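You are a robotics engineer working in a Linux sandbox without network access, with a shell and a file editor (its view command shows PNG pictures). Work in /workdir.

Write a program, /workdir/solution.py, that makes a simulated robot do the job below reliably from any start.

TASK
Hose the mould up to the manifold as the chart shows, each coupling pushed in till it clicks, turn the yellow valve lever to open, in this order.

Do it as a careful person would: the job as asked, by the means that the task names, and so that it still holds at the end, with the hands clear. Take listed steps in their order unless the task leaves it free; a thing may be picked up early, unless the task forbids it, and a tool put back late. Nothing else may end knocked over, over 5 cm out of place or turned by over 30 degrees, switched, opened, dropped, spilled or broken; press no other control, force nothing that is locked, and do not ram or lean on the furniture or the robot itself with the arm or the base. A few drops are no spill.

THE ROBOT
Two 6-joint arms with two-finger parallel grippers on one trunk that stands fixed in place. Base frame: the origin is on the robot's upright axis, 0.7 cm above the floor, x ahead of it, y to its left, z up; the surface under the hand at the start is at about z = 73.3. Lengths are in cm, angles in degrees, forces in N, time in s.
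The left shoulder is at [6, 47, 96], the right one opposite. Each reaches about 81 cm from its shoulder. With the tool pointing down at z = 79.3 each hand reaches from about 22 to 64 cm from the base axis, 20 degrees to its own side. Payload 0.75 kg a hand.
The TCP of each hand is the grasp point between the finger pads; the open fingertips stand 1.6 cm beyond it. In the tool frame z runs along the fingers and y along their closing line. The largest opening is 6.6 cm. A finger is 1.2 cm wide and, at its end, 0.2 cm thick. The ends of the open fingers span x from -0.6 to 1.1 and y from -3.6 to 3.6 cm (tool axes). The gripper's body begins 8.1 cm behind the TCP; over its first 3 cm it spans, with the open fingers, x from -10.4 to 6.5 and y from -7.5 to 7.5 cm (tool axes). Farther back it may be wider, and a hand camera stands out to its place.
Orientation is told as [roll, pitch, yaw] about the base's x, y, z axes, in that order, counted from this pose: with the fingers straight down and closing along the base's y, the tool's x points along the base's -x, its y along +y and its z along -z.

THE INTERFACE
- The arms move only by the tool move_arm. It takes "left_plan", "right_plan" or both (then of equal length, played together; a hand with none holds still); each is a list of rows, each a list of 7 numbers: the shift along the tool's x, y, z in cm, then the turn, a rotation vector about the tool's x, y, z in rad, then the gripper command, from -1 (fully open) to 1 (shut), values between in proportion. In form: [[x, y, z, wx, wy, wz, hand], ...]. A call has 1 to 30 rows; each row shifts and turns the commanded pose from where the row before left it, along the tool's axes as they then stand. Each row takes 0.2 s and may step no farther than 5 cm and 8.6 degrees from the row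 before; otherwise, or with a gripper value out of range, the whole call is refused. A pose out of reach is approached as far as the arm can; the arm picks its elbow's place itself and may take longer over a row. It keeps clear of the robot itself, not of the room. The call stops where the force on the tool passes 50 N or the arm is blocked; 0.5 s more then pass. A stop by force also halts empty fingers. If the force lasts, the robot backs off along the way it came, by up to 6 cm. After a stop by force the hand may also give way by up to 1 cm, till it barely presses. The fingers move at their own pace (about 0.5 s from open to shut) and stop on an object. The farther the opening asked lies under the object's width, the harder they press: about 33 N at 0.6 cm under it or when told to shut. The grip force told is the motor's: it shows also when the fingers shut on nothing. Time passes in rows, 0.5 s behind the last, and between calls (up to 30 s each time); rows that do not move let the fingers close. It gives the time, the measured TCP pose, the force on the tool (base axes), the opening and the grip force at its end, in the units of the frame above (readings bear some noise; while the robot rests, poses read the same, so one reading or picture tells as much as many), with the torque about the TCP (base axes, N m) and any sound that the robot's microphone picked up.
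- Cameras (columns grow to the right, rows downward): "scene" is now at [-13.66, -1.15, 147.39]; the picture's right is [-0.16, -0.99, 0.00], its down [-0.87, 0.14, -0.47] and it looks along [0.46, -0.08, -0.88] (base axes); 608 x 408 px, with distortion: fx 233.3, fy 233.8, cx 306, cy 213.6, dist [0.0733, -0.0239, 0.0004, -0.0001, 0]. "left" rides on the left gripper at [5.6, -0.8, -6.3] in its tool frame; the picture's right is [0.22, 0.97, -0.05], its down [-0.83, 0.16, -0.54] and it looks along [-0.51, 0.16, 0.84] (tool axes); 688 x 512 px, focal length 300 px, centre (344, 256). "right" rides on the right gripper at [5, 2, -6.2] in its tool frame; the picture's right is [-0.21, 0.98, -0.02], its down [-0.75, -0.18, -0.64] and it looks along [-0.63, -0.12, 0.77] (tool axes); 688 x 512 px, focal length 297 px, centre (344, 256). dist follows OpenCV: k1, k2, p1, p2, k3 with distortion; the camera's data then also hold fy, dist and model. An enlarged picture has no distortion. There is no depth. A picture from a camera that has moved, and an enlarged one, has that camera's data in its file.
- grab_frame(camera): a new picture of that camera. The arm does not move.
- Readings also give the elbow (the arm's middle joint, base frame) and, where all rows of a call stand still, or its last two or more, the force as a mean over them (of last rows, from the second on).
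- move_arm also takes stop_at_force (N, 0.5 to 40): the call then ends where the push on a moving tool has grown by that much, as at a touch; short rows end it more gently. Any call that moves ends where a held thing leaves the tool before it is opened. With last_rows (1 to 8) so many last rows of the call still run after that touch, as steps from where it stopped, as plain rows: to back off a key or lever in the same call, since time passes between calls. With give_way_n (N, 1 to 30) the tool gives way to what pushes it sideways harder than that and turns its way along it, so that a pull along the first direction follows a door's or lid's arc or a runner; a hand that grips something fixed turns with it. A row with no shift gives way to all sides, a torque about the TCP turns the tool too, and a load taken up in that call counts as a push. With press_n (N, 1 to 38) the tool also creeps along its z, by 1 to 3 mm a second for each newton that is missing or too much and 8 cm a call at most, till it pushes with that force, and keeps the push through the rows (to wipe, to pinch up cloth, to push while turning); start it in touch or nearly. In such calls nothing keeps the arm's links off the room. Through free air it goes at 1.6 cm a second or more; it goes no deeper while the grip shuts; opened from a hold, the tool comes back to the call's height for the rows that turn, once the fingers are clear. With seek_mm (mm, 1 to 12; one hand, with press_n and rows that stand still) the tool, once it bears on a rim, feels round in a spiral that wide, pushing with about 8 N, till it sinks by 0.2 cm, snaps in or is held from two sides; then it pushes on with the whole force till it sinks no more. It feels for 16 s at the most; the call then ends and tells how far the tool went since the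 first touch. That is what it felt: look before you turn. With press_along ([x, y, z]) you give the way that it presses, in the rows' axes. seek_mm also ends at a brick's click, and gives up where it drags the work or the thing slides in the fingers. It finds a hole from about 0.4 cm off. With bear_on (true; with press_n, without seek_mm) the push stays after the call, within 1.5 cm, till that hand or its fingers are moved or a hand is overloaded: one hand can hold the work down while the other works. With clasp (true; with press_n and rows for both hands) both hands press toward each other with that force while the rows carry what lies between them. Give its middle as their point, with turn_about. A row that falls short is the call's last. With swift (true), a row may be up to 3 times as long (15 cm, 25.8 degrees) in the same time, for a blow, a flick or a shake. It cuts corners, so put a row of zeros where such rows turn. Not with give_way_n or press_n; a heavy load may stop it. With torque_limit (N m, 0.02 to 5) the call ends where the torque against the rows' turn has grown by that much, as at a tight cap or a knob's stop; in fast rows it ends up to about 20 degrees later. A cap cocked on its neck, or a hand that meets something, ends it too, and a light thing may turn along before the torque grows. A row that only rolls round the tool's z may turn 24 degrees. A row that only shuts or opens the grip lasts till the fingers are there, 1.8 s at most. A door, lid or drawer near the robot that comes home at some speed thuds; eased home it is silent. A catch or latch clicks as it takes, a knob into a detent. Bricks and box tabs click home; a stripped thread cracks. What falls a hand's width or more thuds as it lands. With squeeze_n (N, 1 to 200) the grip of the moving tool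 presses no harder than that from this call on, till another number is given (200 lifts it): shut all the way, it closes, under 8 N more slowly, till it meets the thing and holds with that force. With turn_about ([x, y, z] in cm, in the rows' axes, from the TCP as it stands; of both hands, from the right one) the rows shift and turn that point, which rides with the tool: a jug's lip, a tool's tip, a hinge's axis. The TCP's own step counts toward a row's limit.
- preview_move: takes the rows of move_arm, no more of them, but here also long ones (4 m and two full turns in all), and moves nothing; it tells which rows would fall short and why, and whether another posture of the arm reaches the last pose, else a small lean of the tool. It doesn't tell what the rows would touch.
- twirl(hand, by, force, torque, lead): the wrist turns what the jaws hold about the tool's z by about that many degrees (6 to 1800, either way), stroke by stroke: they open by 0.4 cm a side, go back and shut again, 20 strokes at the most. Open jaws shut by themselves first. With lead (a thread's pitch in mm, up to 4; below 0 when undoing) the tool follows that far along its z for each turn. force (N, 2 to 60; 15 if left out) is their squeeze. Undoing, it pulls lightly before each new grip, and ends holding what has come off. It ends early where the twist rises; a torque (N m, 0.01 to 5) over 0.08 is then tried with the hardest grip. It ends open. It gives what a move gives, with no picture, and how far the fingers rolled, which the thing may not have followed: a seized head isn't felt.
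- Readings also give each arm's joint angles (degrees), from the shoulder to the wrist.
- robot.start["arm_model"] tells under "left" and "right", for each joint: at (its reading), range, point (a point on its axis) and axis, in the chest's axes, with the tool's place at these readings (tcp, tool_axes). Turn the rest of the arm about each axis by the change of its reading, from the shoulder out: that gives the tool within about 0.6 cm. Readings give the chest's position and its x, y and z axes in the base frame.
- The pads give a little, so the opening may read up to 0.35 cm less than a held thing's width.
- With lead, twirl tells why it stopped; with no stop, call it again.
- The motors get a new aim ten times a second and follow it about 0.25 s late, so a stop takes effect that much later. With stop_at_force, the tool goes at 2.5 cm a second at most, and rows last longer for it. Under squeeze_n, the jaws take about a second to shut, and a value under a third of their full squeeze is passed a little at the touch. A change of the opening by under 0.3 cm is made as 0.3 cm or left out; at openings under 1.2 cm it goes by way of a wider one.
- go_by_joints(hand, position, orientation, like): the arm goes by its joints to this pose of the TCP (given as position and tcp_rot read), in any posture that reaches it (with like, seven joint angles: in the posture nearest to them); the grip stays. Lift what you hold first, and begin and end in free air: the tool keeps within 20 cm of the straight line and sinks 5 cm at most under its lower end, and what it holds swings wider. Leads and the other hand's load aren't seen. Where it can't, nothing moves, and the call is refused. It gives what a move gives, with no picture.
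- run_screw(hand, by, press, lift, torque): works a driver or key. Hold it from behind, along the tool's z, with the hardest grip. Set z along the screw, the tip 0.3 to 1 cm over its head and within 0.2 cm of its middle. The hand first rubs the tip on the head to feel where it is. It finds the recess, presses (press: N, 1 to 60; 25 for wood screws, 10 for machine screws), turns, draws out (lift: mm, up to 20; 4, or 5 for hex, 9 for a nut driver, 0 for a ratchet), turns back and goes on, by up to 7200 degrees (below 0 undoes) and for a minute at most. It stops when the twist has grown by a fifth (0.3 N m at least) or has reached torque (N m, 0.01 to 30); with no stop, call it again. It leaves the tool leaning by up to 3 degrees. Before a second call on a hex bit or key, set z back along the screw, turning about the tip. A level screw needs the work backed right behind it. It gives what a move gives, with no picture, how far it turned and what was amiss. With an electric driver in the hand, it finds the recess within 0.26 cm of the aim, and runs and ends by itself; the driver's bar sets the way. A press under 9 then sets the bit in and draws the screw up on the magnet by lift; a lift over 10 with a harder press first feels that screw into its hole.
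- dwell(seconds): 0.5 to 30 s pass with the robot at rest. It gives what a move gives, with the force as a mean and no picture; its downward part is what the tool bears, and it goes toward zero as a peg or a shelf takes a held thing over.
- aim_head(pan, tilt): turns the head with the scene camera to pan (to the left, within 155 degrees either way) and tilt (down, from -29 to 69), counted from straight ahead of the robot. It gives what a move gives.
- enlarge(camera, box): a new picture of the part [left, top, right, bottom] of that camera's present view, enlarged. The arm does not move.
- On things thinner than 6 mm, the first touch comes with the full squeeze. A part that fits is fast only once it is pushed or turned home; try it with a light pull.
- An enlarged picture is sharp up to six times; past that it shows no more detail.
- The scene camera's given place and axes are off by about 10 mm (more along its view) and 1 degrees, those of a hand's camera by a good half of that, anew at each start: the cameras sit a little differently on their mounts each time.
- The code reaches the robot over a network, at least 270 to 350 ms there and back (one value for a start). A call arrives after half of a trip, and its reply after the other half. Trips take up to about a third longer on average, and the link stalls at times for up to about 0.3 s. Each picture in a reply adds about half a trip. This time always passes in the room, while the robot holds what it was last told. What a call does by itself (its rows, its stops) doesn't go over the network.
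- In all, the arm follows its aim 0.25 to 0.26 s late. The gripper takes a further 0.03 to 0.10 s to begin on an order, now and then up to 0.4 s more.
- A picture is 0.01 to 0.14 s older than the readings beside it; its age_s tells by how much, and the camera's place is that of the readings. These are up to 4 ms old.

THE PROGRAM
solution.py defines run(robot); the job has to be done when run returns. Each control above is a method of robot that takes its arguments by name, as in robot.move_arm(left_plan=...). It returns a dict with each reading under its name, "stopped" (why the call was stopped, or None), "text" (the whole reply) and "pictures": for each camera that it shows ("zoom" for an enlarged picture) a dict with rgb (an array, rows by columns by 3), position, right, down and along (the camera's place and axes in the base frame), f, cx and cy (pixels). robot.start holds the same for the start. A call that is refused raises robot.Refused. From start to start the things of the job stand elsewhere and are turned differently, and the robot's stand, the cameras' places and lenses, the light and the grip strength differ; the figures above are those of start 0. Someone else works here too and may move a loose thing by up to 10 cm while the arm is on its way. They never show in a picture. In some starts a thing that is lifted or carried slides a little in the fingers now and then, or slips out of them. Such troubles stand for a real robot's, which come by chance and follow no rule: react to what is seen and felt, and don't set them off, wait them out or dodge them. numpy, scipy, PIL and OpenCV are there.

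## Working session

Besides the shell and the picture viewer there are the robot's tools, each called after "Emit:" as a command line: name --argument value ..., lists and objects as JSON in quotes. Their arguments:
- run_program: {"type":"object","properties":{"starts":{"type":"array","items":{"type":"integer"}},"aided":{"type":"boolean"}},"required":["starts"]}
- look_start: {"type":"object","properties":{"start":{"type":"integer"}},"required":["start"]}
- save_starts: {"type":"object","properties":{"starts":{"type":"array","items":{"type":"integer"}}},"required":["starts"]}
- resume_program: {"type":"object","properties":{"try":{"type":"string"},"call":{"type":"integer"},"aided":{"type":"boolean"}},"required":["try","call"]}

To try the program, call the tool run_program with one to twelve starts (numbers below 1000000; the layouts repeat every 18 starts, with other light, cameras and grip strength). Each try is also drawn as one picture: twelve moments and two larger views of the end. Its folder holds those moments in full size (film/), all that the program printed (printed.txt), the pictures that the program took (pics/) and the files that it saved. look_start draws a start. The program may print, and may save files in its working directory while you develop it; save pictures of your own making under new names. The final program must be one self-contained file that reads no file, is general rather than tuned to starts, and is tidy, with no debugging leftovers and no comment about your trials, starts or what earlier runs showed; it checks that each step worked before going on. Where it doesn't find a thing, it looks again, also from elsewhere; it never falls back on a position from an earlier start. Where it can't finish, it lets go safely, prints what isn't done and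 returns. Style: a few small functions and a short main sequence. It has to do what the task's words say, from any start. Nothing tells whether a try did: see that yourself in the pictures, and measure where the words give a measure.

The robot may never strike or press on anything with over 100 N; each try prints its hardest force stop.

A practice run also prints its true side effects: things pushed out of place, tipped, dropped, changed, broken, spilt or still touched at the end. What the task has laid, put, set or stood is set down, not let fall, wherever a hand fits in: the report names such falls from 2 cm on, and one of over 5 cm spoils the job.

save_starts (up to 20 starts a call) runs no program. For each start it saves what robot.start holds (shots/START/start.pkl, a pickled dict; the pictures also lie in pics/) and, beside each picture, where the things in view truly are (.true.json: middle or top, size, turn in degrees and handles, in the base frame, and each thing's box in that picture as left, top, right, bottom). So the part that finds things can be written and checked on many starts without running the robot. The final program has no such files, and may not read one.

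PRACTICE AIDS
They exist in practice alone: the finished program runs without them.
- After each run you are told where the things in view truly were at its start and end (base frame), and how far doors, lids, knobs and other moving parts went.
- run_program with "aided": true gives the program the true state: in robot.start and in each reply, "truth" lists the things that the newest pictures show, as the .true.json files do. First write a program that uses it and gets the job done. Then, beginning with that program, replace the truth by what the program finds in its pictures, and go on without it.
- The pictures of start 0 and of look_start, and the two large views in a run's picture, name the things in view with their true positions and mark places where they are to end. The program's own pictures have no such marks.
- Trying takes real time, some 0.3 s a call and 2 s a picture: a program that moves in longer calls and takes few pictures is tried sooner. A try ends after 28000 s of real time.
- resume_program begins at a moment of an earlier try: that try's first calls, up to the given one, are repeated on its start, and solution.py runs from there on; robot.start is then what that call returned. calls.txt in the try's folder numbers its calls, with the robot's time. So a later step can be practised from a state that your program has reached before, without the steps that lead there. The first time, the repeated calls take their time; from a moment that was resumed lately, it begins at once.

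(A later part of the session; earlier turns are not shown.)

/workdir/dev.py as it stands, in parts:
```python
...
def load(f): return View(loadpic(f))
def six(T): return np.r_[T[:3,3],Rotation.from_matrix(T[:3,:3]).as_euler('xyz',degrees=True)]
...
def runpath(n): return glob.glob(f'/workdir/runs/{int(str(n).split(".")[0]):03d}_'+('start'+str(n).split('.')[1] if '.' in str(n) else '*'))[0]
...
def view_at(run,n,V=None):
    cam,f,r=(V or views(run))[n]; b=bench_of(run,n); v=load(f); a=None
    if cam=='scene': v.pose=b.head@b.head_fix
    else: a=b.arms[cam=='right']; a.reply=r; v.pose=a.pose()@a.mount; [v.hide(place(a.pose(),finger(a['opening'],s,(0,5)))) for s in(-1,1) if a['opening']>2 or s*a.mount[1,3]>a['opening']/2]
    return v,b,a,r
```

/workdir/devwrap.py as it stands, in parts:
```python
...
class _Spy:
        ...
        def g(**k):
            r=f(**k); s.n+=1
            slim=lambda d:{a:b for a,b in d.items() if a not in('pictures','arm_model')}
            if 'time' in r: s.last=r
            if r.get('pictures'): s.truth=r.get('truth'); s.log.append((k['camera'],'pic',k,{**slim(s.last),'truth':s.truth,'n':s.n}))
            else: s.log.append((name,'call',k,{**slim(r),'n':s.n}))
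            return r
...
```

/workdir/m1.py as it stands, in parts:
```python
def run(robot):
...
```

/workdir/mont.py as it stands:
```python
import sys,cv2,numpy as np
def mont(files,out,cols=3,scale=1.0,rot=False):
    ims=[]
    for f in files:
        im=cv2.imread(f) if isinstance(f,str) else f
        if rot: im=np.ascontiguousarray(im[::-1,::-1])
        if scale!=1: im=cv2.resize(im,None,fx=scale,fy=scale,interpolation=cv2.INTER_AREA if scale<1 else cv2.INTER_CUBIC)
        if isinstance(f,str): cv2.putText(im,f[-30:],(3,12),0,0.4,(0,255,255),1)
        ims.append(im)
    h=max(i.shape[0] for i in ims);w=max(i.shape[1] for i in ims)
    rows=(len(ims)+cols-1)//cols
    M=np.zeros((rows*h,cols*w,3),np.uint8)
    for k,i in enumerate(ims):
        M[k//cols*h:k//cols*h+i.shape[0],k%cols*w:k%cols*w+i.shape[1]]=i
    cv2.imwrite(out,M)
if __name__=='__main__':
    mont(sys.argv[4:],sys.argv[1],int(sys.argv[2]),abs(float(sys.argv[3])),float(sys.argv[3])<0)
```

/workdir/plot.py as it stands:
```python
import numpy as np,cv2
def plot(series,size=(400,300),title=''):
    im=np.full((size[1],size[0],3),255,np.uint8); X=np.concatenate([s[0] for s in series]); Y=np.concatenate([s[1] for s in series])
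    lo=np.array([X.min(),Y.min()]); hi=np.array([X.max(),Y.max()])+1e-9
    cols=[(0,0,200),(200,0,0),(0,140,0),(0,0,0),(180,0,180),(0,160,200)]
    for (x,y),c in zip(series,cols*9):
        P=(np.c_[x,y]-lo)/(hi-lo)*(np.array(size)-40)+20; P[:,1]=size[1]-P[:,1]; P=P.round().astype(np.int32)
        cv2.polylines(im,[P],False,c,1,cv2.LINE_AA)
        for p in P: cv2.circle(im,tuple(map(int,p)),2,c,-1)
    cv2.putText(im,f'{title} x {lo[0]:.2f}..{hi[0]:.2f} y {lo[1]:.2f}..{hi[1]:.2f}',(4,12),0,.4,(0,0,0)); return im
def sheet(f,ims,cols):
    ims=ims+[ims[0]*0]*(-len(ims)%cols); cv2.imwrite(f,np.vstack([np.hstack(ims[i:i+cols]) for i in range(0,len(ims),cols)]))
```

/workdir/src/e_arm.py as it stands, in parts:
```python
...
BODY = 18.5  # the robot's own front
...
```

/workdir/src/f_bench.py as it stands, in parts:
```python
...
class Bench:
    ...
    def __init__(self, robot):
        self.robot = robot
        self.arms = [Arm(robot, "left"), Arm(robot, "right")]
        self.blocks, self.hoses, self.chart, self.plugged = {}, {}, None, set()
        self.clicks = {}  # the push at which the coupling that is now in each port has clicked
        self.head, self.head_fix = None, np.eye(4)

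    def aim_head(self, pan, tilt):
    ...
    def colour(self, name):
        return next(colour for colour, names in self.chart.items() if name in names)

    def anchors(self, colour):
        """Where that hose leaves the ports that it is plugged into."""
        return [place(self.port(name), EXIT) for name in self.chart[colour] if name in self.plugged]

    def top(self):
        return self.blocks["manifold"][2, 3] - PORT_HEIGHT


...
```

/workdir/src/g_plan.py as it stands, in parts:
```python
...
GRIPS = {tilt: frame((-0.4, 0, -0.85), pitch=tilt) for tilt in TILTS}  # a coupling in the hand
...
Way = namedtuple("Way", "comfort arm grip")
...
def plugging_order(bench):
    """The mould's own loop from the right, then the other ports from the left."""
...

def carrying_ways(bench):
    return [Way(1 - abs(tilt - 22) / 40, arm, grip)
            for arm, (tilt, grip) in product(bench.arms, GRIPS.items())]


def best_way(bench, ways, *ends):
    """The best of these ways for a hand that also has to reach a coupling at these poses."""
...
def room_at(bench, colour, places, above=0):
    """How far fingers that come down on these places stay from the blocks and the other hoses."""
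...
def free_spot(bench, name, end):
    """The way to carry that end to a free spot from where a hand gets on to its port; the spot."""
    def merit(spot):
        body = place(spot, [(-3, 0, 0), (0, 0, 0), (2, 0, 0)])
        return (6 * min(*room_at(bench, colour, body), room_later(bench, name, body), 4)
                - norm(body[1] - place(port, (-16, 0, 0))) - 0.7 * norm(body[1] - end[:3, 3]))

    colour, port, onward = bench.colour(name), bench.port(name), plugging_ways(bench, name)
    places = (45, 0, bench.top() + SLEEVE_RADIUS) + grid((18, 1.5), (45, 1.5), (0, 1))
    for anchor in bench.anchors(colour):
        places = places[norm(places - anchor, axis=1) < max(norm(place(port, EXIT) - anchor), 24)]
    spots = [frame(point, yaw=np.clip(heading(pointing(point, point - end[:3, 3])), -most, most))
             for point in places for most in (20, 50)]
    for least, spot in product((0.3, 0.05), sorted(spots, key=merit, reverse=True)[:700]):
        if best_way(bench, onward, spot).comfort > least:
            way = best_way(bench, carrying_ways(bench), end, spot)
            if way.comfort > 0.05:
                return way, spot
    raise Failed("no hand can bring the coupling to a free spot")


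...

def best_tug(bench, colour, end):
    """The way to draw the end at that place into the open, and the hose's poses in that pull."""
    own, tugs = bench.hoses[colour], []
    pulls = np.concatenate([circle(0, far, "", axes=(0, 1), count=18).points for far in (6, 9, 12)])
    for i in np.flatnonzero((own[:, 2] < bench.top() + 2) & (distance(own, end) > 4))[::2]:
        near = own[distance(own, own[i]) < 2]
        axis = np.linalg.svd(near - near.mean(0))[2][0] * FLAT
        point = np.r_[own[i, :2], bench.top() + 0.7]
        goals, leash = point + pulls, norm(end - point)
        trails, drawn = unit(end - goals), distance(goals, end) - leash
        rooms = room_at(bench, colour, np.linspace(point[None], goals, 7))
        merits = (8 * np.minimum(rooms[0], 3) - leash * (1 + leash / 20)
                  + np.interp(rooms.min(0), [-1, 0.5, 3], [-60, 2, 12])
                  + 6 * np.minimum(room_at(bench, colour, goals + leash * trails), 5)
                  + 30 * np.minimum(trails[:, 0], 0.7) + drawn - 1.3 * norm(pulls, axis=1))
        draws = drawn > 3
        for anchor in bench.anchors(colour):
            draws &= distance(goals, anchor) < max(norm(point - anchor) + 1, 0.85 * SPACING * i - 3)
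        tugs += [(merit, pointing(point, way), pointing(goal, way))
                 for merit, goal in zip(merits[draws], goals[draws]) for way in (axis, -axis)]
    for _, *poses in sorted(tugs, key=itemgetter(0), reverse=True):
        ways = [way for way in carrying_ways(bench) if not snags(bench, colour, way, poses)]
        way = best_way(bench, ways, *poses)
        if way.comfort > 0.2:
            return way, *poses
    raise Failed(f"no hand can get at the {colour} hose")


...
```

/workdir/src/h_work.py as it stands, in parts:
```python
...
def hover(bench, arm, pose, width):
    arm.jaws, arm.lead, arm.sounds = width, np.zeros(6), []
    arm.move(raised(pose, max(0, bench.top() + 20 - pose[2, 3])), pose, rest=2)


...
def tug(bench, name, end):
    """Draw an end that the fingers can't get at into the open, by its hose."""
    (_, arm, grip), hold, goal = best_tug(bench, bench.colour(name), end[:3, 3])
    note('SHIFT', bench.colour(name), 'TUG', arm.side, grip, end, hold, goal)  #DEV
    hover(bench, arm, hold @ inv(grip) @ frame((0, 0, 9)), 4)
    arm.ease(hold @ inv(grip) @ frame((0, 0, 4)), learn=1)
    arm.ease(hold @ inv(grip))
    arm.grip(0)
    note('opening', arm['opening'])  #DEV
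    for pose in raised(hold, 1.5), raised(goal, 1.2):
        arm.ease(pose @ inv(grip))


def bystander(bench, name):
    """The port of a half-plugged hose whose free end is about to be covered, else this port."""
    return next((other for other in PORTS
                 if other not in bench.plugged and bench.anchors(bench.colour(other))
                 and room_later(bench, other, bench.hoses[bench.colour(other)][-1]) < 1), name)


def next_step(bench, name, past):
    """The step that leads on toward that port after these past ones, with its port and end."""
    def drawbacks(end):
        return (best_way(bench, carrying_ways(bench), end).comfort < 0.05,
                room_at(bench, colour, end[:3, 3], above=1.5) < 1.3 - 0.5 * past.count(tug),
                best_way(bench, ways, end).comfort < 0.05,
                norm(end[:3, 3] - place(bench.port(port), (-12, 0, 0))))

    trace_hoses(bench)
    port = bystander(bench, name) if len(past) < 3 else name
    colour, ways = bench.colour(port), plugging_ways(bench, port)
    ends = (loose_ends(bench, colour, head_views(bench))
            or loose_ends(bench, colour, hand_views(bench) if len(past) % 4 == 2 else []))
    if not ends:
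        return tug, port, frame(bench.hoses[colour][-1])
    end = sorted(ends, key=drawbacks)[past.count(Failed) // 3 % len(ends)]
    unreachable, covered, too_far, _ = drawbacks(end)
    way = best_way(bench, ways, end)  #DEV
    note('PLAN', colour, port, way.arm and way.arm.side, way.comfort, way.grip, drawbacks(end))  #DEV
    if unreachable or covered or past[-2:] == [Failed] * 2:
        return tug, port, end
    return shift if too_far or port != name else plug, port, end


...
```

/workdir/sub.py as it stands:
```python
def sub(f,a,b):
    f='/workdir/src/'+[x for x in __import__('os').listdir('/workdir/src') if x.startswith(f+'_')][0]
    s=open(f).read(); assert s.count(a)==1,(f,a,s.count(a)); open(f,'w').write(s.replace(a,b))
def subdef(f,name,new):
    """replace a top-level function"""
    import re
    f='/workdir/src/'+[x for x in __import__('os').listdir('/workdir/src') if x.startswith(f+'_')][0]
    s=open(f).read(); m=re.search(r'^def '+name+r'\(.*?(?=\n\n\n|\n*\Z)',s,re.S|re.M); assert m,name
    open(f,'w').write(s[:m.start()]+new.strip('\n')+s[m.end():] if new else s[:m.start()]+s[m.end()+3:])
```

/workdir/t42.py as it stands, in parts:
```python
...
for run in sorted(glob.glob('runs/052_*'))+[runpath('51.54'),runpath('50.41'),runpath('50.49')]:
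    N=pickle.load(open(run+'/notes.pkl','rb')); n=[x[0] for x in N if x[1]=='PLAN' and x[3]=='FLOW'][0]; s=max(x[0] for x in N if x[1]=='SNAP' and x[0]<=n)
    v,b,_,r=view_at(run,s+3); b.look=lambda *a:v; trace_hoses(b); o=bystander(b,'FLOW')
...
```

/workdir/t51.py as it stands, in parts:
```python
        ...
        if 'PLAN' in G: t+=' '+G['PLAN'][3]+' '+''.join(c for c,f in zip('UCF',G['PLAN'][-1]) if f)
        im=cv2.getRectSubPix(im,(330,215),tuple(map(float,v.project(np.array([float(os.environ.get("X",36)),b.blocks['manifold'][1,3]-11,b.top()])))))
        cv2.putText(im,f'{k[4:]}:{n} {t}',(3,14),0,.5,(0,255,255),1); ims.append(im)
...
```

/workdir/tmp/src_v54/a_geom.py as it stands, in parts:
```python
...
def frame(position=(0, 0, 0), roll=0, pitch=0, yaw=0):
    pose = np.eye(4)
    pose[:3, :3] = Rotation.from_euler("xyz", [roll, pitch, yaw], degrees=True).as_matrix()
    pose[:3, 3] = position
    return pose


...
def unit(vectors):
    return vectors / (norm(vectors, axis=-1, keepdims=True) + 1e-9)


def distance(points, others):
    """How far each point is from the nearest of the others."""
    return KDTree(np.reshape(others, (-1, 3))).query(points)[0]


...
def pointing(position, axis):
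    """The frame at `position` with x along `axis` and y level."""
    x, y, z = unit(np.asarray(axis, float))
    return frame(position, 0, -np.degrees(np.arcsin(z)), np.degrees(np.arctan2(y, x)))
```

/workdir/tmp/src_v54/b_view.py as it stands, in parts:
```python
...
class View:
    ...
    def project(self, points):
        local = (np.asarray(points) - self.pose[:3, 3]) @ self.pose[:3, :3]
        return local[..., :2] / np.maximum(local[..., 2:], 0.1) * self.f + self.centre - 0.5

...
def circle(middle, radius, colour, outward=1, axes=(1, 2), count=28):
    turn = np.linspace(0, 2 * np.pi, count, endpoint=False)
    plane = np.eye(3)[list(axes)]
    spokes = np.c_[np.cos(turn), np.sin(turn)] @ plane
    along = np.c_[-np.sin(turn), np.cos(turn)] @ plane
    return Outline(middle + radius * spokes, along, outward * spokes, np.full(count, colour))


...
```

View /workdir/tmp/m.png

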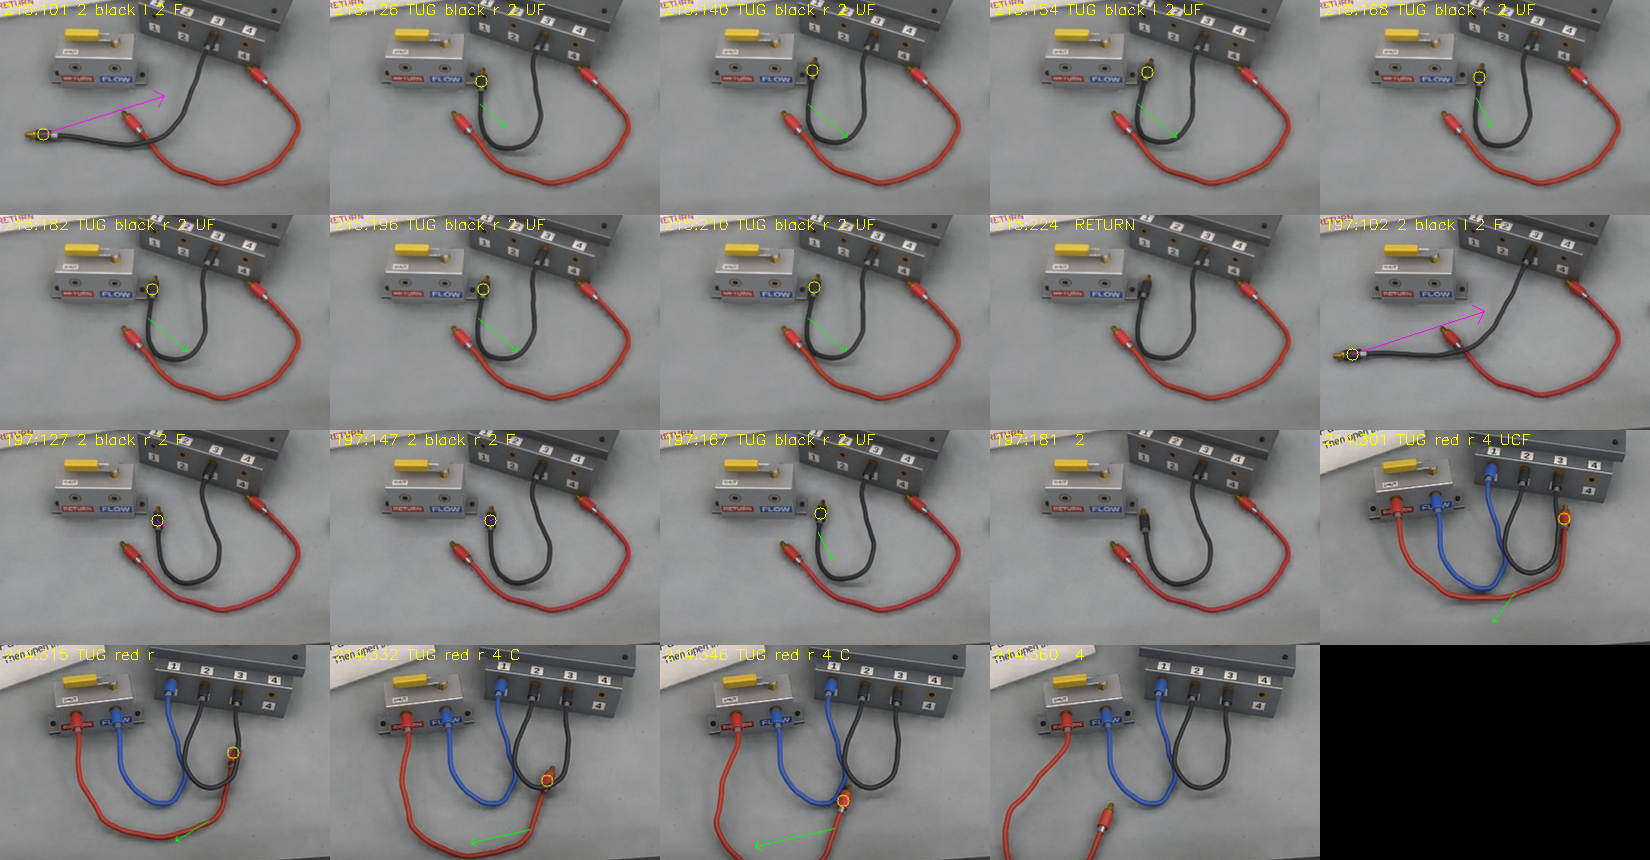

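```bash
cd /workdir && cat t42.py | head -20; cat > tmp/ed.py <<'EOF'
from sub import *
sub('h','''    port = bystander(bench, name) if len(past) < 3 else name
''','''    port = name if len(past) > 2 or bench.anchors(bench.colour(name)) else bystander(bench, name)
''')
subdef('g','carrying_ways','''def carrying_ways(bench):
    """The ways to take hold on the bench; a sideways lean is for tight places only."""
    grips = [(1 - abs(tilt - 22) / 40, grip) for tilt, grip in GRIPS.items()]
    grips += [(0.15, GRIPS[tilt] @ frame(roll=roll)) for tilt, roll in product((4, 22), (-16, 16))]
    return [Way(ease, arm, grip) for arm, (ease, grip) in product(bench.arms, grips)]
''')
sub('g','''    for least, spot in product((0.3, 0.05), sorted(spots, key=merit, reverse=True)[:700]):
        if best_way(bench, onward, spot).comfort > least:
''','''    for spring, spot in product((2.5, 1, 0), sorted(spots, key=merit, reverse=True)[:700]):
        ends = [spot @ frame(spring * way) for way in np.array([(1, 1, 0), (1, -1, 0), (-0.5, 0, 0)])]
        if all(best_way(bench, onward, sprung).comfort > 0.05 for sprung in ends):
'''.replace('''        ends = [spot @ frame(spring * way) for way in np.array([(1, 1, 0), (1, -1, 0), (-0.5, 0, 0)])]
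        if all(best_way(bench, onward, sprung).comfort > 0.05 for sprung in ends):
''','''        if all(best_way(bench, onward, spot @ frame((x, y, 0))).comfort > 0.05
               for x, y in ((spring, spring), (spring, -spring), (-spring / 2, 0))):
'''))
sub('g','''        rooms = room_at(bench, colour, np.linspace(point[None], goals, 7))
        merits = (8 * np.minimum(rooms[0], 3) - leash * (1 + leash / 20)
                  + np.interp(rooms.min(0), [-1, 0.5, 3], [-60, 2, 12])
                  + 6 * np.minimum(room_at(bench, colour, goals + leash * trails), 5)
                  + 30 * np.minimum(trails[:, 0], 0.7) + drawn - 1.3 * norm(pulls, axis=1))
        draws = drawn > 3
''','''        draws = distance(goals, end) > norm(end - point) + 3
''')
sub('g','''        goals, leash = point + pulls, norm(end - point)
        trails, drawn = unit(end - goals), distance(goals, end) - leash
''','''        goals = point + pulls
''')
sub('g','''        tugs += [(merit, pointing(point, way), pointing(goal, way))
                 for merit, goal in zip(merits[draws], goals[draws]) for way in (axis, -axis)]
''','''        merits = tug_merits(bench, colour, end, point, goals)
        tugs += [(merit, pointing(point, way), pointing(goal, way))
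                 for merit, goal in zip(merits[draws], goals[draws]) for way in (axis, -axis)]
''')
sub('g','''def best_tug(bench, colour, end):''','''def tug_merits(bench, colour, end, hold, goals):
    """Best are short, untried pulls with room that leave the end free and pointing ahead."""
    leash, trails = norm(end - hold), unit(end - goals)
    ends = goals + leash * trails
    on_the_way = room_at(bench, colour, np.linspace(hold[None], goals, 7), above=1.5).min(0)
    return (8 * min(room_at(bench, colour, hold), 3) - leash * (2 + leash / 20)
            + np.interp(on_the_way, [-1, 0.5, 3], [-60, 2, 12])
            + 6 * np.minimum(room_at(bench, colour, ends), ends[:, 0] - BODY - 6).clip(max=5)
            + 30 * np.minimum(trails[:, 0], 0.7)
            + distance(goals, end) - 1.3 * distance(goals, hold)
            - 8 * sum(distance(goals, tried) < 4 for tried in bench.tugged[-5:]))


def best_tug(bench, colour, end):''')
sub('f','''        self.head, self.head_fix = None, np.eye(4)
''','''        self.tugged = []  # the places that hoses have been drawn to
        self.head, self.head_fix = None, np.eye(4)
''')
sub('h','''    hover(bench, arm, hold @ inv(grip) @ frame((0, 0, 9)), 4)
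''','''    bench.tugged.append(goal[:3, 3])
    hover(bench, arm, hold @ inv(grip) @ frame((0, 0, 9)), 4)
''')
EOF
PYTHONPATH=. python tmp/ed.py; cat > t52.py <<'EOF'
# t52.py run.start:n ... : replay the decision of a step (old in thin magenta, new in green)
from dev import *
import dev,time
from plot import sheet
ims=[]
for a in sys.argv[1:]:
    k,n=a.split(':'); n=int(n); run=runpath(k); N=pickle.load(open(run+'/notes.pkl','rb'))
    m=min([x[0] for x in N if x[1]=='SNAP' and x[0]>n]+[1e9]); G={x[1]:x for x in N if n<x[0]<=m}
    v,b,_,r=view_at(run,G['hose'][0]); b.look=lambda *a:v; E=[x for x in G['ends'][3:] if getattr(x,'shape',0)==(4,4)]
    b.tugged=[x[-1][:3,3] for x in N if x[1]=='SHIFT' and x[3]=='TUG' and x[0]<n]
    dev.loose_ends=lambda *a:E; name=[p for p in plugging_order(b) if p not in b.plugged][0]
    t=time.time(); step,port,end=next_step(b,name,[])
    im=np.clip(v.rgb[...,::-1],0,255).astype(np.uint8).copy(); P=lambda T:tuple(int(x) for x in v.project(T[:3,3])); w=None
    if 'SHIFT' in G: cv2.arrowedLine(im,P(G['SHIFT'][-2]),P(G['SHIFT'][-1]),(255,0,255),1)
    try:
        if step is tug: w,h,g=best_tug(b,b.colour(port),end[:3,3]); cv2.arrowedLine(im,P(h),P(g),(0,255,0),2)
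        if step is shift: w,g=free_spot(b,port,end); cv2.arrowedLine(im,P(g@frame((-3,0,0))),P(g@frame((3,0,0))),(0,255,0),2,tipLength=.4)
    except Failed as e: print(a,e)
    cv2.circle(im,P(end),6,(0,255,255),1)
    im=cv2.getRectSubPix(im,(330,215),tuple(map(float,v.project(np.array([38,b.blocks['manifold'][1,3]-11,b.top()])))))
    cv2.putText(im,f'{a[4:]} {step.__name__} {port} {time.time()-t:.0f}s '+(f'{w.arm.side[0]} {six(w.grip)[3:5].round()}' if w else ''),(3,14),0,.5,(0,255,255),1); ims.append(im)
sheet('tmp/m.png',ims,5)
EOF
rm -f tmp/m.png; python t52.py 058.201:187 058.201:207 058.201:269 058.201:291 058.201:319 058.211:206 058.211:237 058.215:101 058.215:140 058.215:168 058.215:196 056.197:127 058.214:301 058.214:332 058.212:194
```

```text
# replay parking
from dev import *
from plot import sheet
import time
ims=[]
for run in sorted(glob.glob('runs/052_*'))+[runpath('51.54'),runpath('50.41'),runpath('50.49')]:
    N=pickle.load(open(run+'/notes.pkl','rb')); n=[x[0] for x in N if x[1]=='PLAN' and x[3]=='FLOW'][0]; s=max(x[0] for x in N if x[1]=='SNAP' and x[0]<=n)
    v,b,_,r=view_at(run,s+3); b.look=lambda *a:v; trace_hoses(b); o=bystander(b,'FLOW')
    im=np.clip(v.rgb[...,::-1],0,255).astype(np.uint8).copy(); P=lambda T,x=0:tuple(int(x) for x in v.project(place(T,(x,0,0)))); txt=''
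    if o!='FLOW':
        v2=view_at(run,s+4)[0]; E=loose_ends(b,'red',[v2])
        if E:
            txt=f"room {room_at(b,'red',E[0][:3,3],1.5):.1f}"
            try:
                w,spot=free_spot(b,o,E[0]); cv2.arrowedLine(im,P(spot,-3),P(spot,3),(0,255,0),2); txt+=' '+w.arm.side[0]
            except Failed: txt+=' none'
    im=cv2.getRectSubPix(im,(300,230),tuple(map(float,v.project(place(b.port('1'),(-10,0,-5))))))
    cv2.putText(im,f'{run[-2:]} {o} {txt}',(3,14),0,.5,(0,255,255),1); ims.append(im)
sheet('tmp/m.png',ims,5)
```

View /workdir/tmp/m.png

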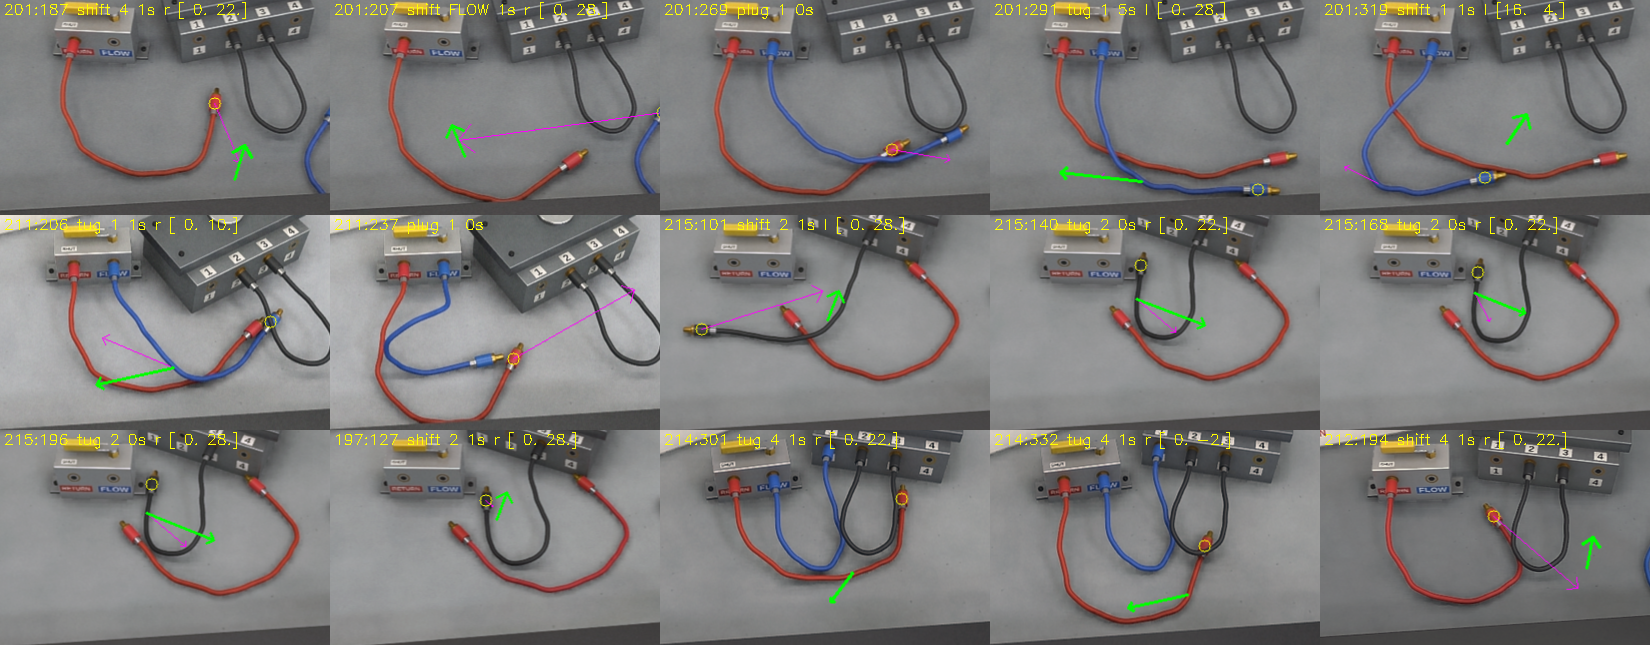

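```bash
cd /workdir && ls && wc -l src/* && cat final.sh build.sh
```

```text
ba0.py
ba1.py
ba2.py
ba3.py
ba3b.py
ba3c.py
ba4.py
base.py
build.sh
cal.py
cl.py
dev.py
devwrap.py
e1.py
e10.py
e2.py
e3.py
e4.py
e5.py
e6.py
e7.py
e8.py
e9.py
final.sh
fl.py
idk.py
jl.py
jl2.py
kin.py
m1.py
m2.py
m3.py
m4.py
m5.py
m6.py
m7.py
m8.py
m9.py
mont.py
ns.py
pics
plot.py
pv.py
runs
shots
solution.py
src
st.py
start0
su.py
sub.py
sv.py
t1.py
t10.py
t11.py
t12.py
t13.py
t14.py
t15.py
t16.py
t17.py
t18.py
t19.py
t2.py
t20.py
t21.py
t22.py
t23.py
t24.py
t25.py
t26.py
t27.py
t28.py
t29.py
t3.py
t30.py
t31.py
t32.py
t33.py
t34.py
t35.py
t36.py
t37.py
t38.py
t39.py
t4.py
t40.py
t41.py
t42.py
t43.py
t44.py
t45.py
t46.py
t47.py
t48.py
t49.py
t5.py
t50.py
t51.py
t52.py
t6.py
t7.py
t8.py
t9.py
tab.py
tmp
   87 src/a_geom.py
  151 src/b_view.py
  117 src/c_models.py
  157 src/d_find.py
  179 src/e_arm.py
  153 src/f_bench.py
  235 src/g_plan.py
  439 src/h_work.py
   15 src/z_main.py
 1533 total
#!/bin/bash
cat src/[a-z]_*.py | grep -v '#DEV' > solution.py
python -c "import ast;ast.parse(open('solution.py').read())"; awk 'length>100{print FILENAME": "FNR": long"}' solution.py; wc -l solution.py
#!/bin/bash
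cat src/[a-y]_*.py $1 devwrap.py > solution.py
if [ -n "$2" ]; then echo "_STATE='$(base64 -w0 $2)'" >> solution.py; fi
python -c "import ast;ast.parse(open('solution.py').read())"
```

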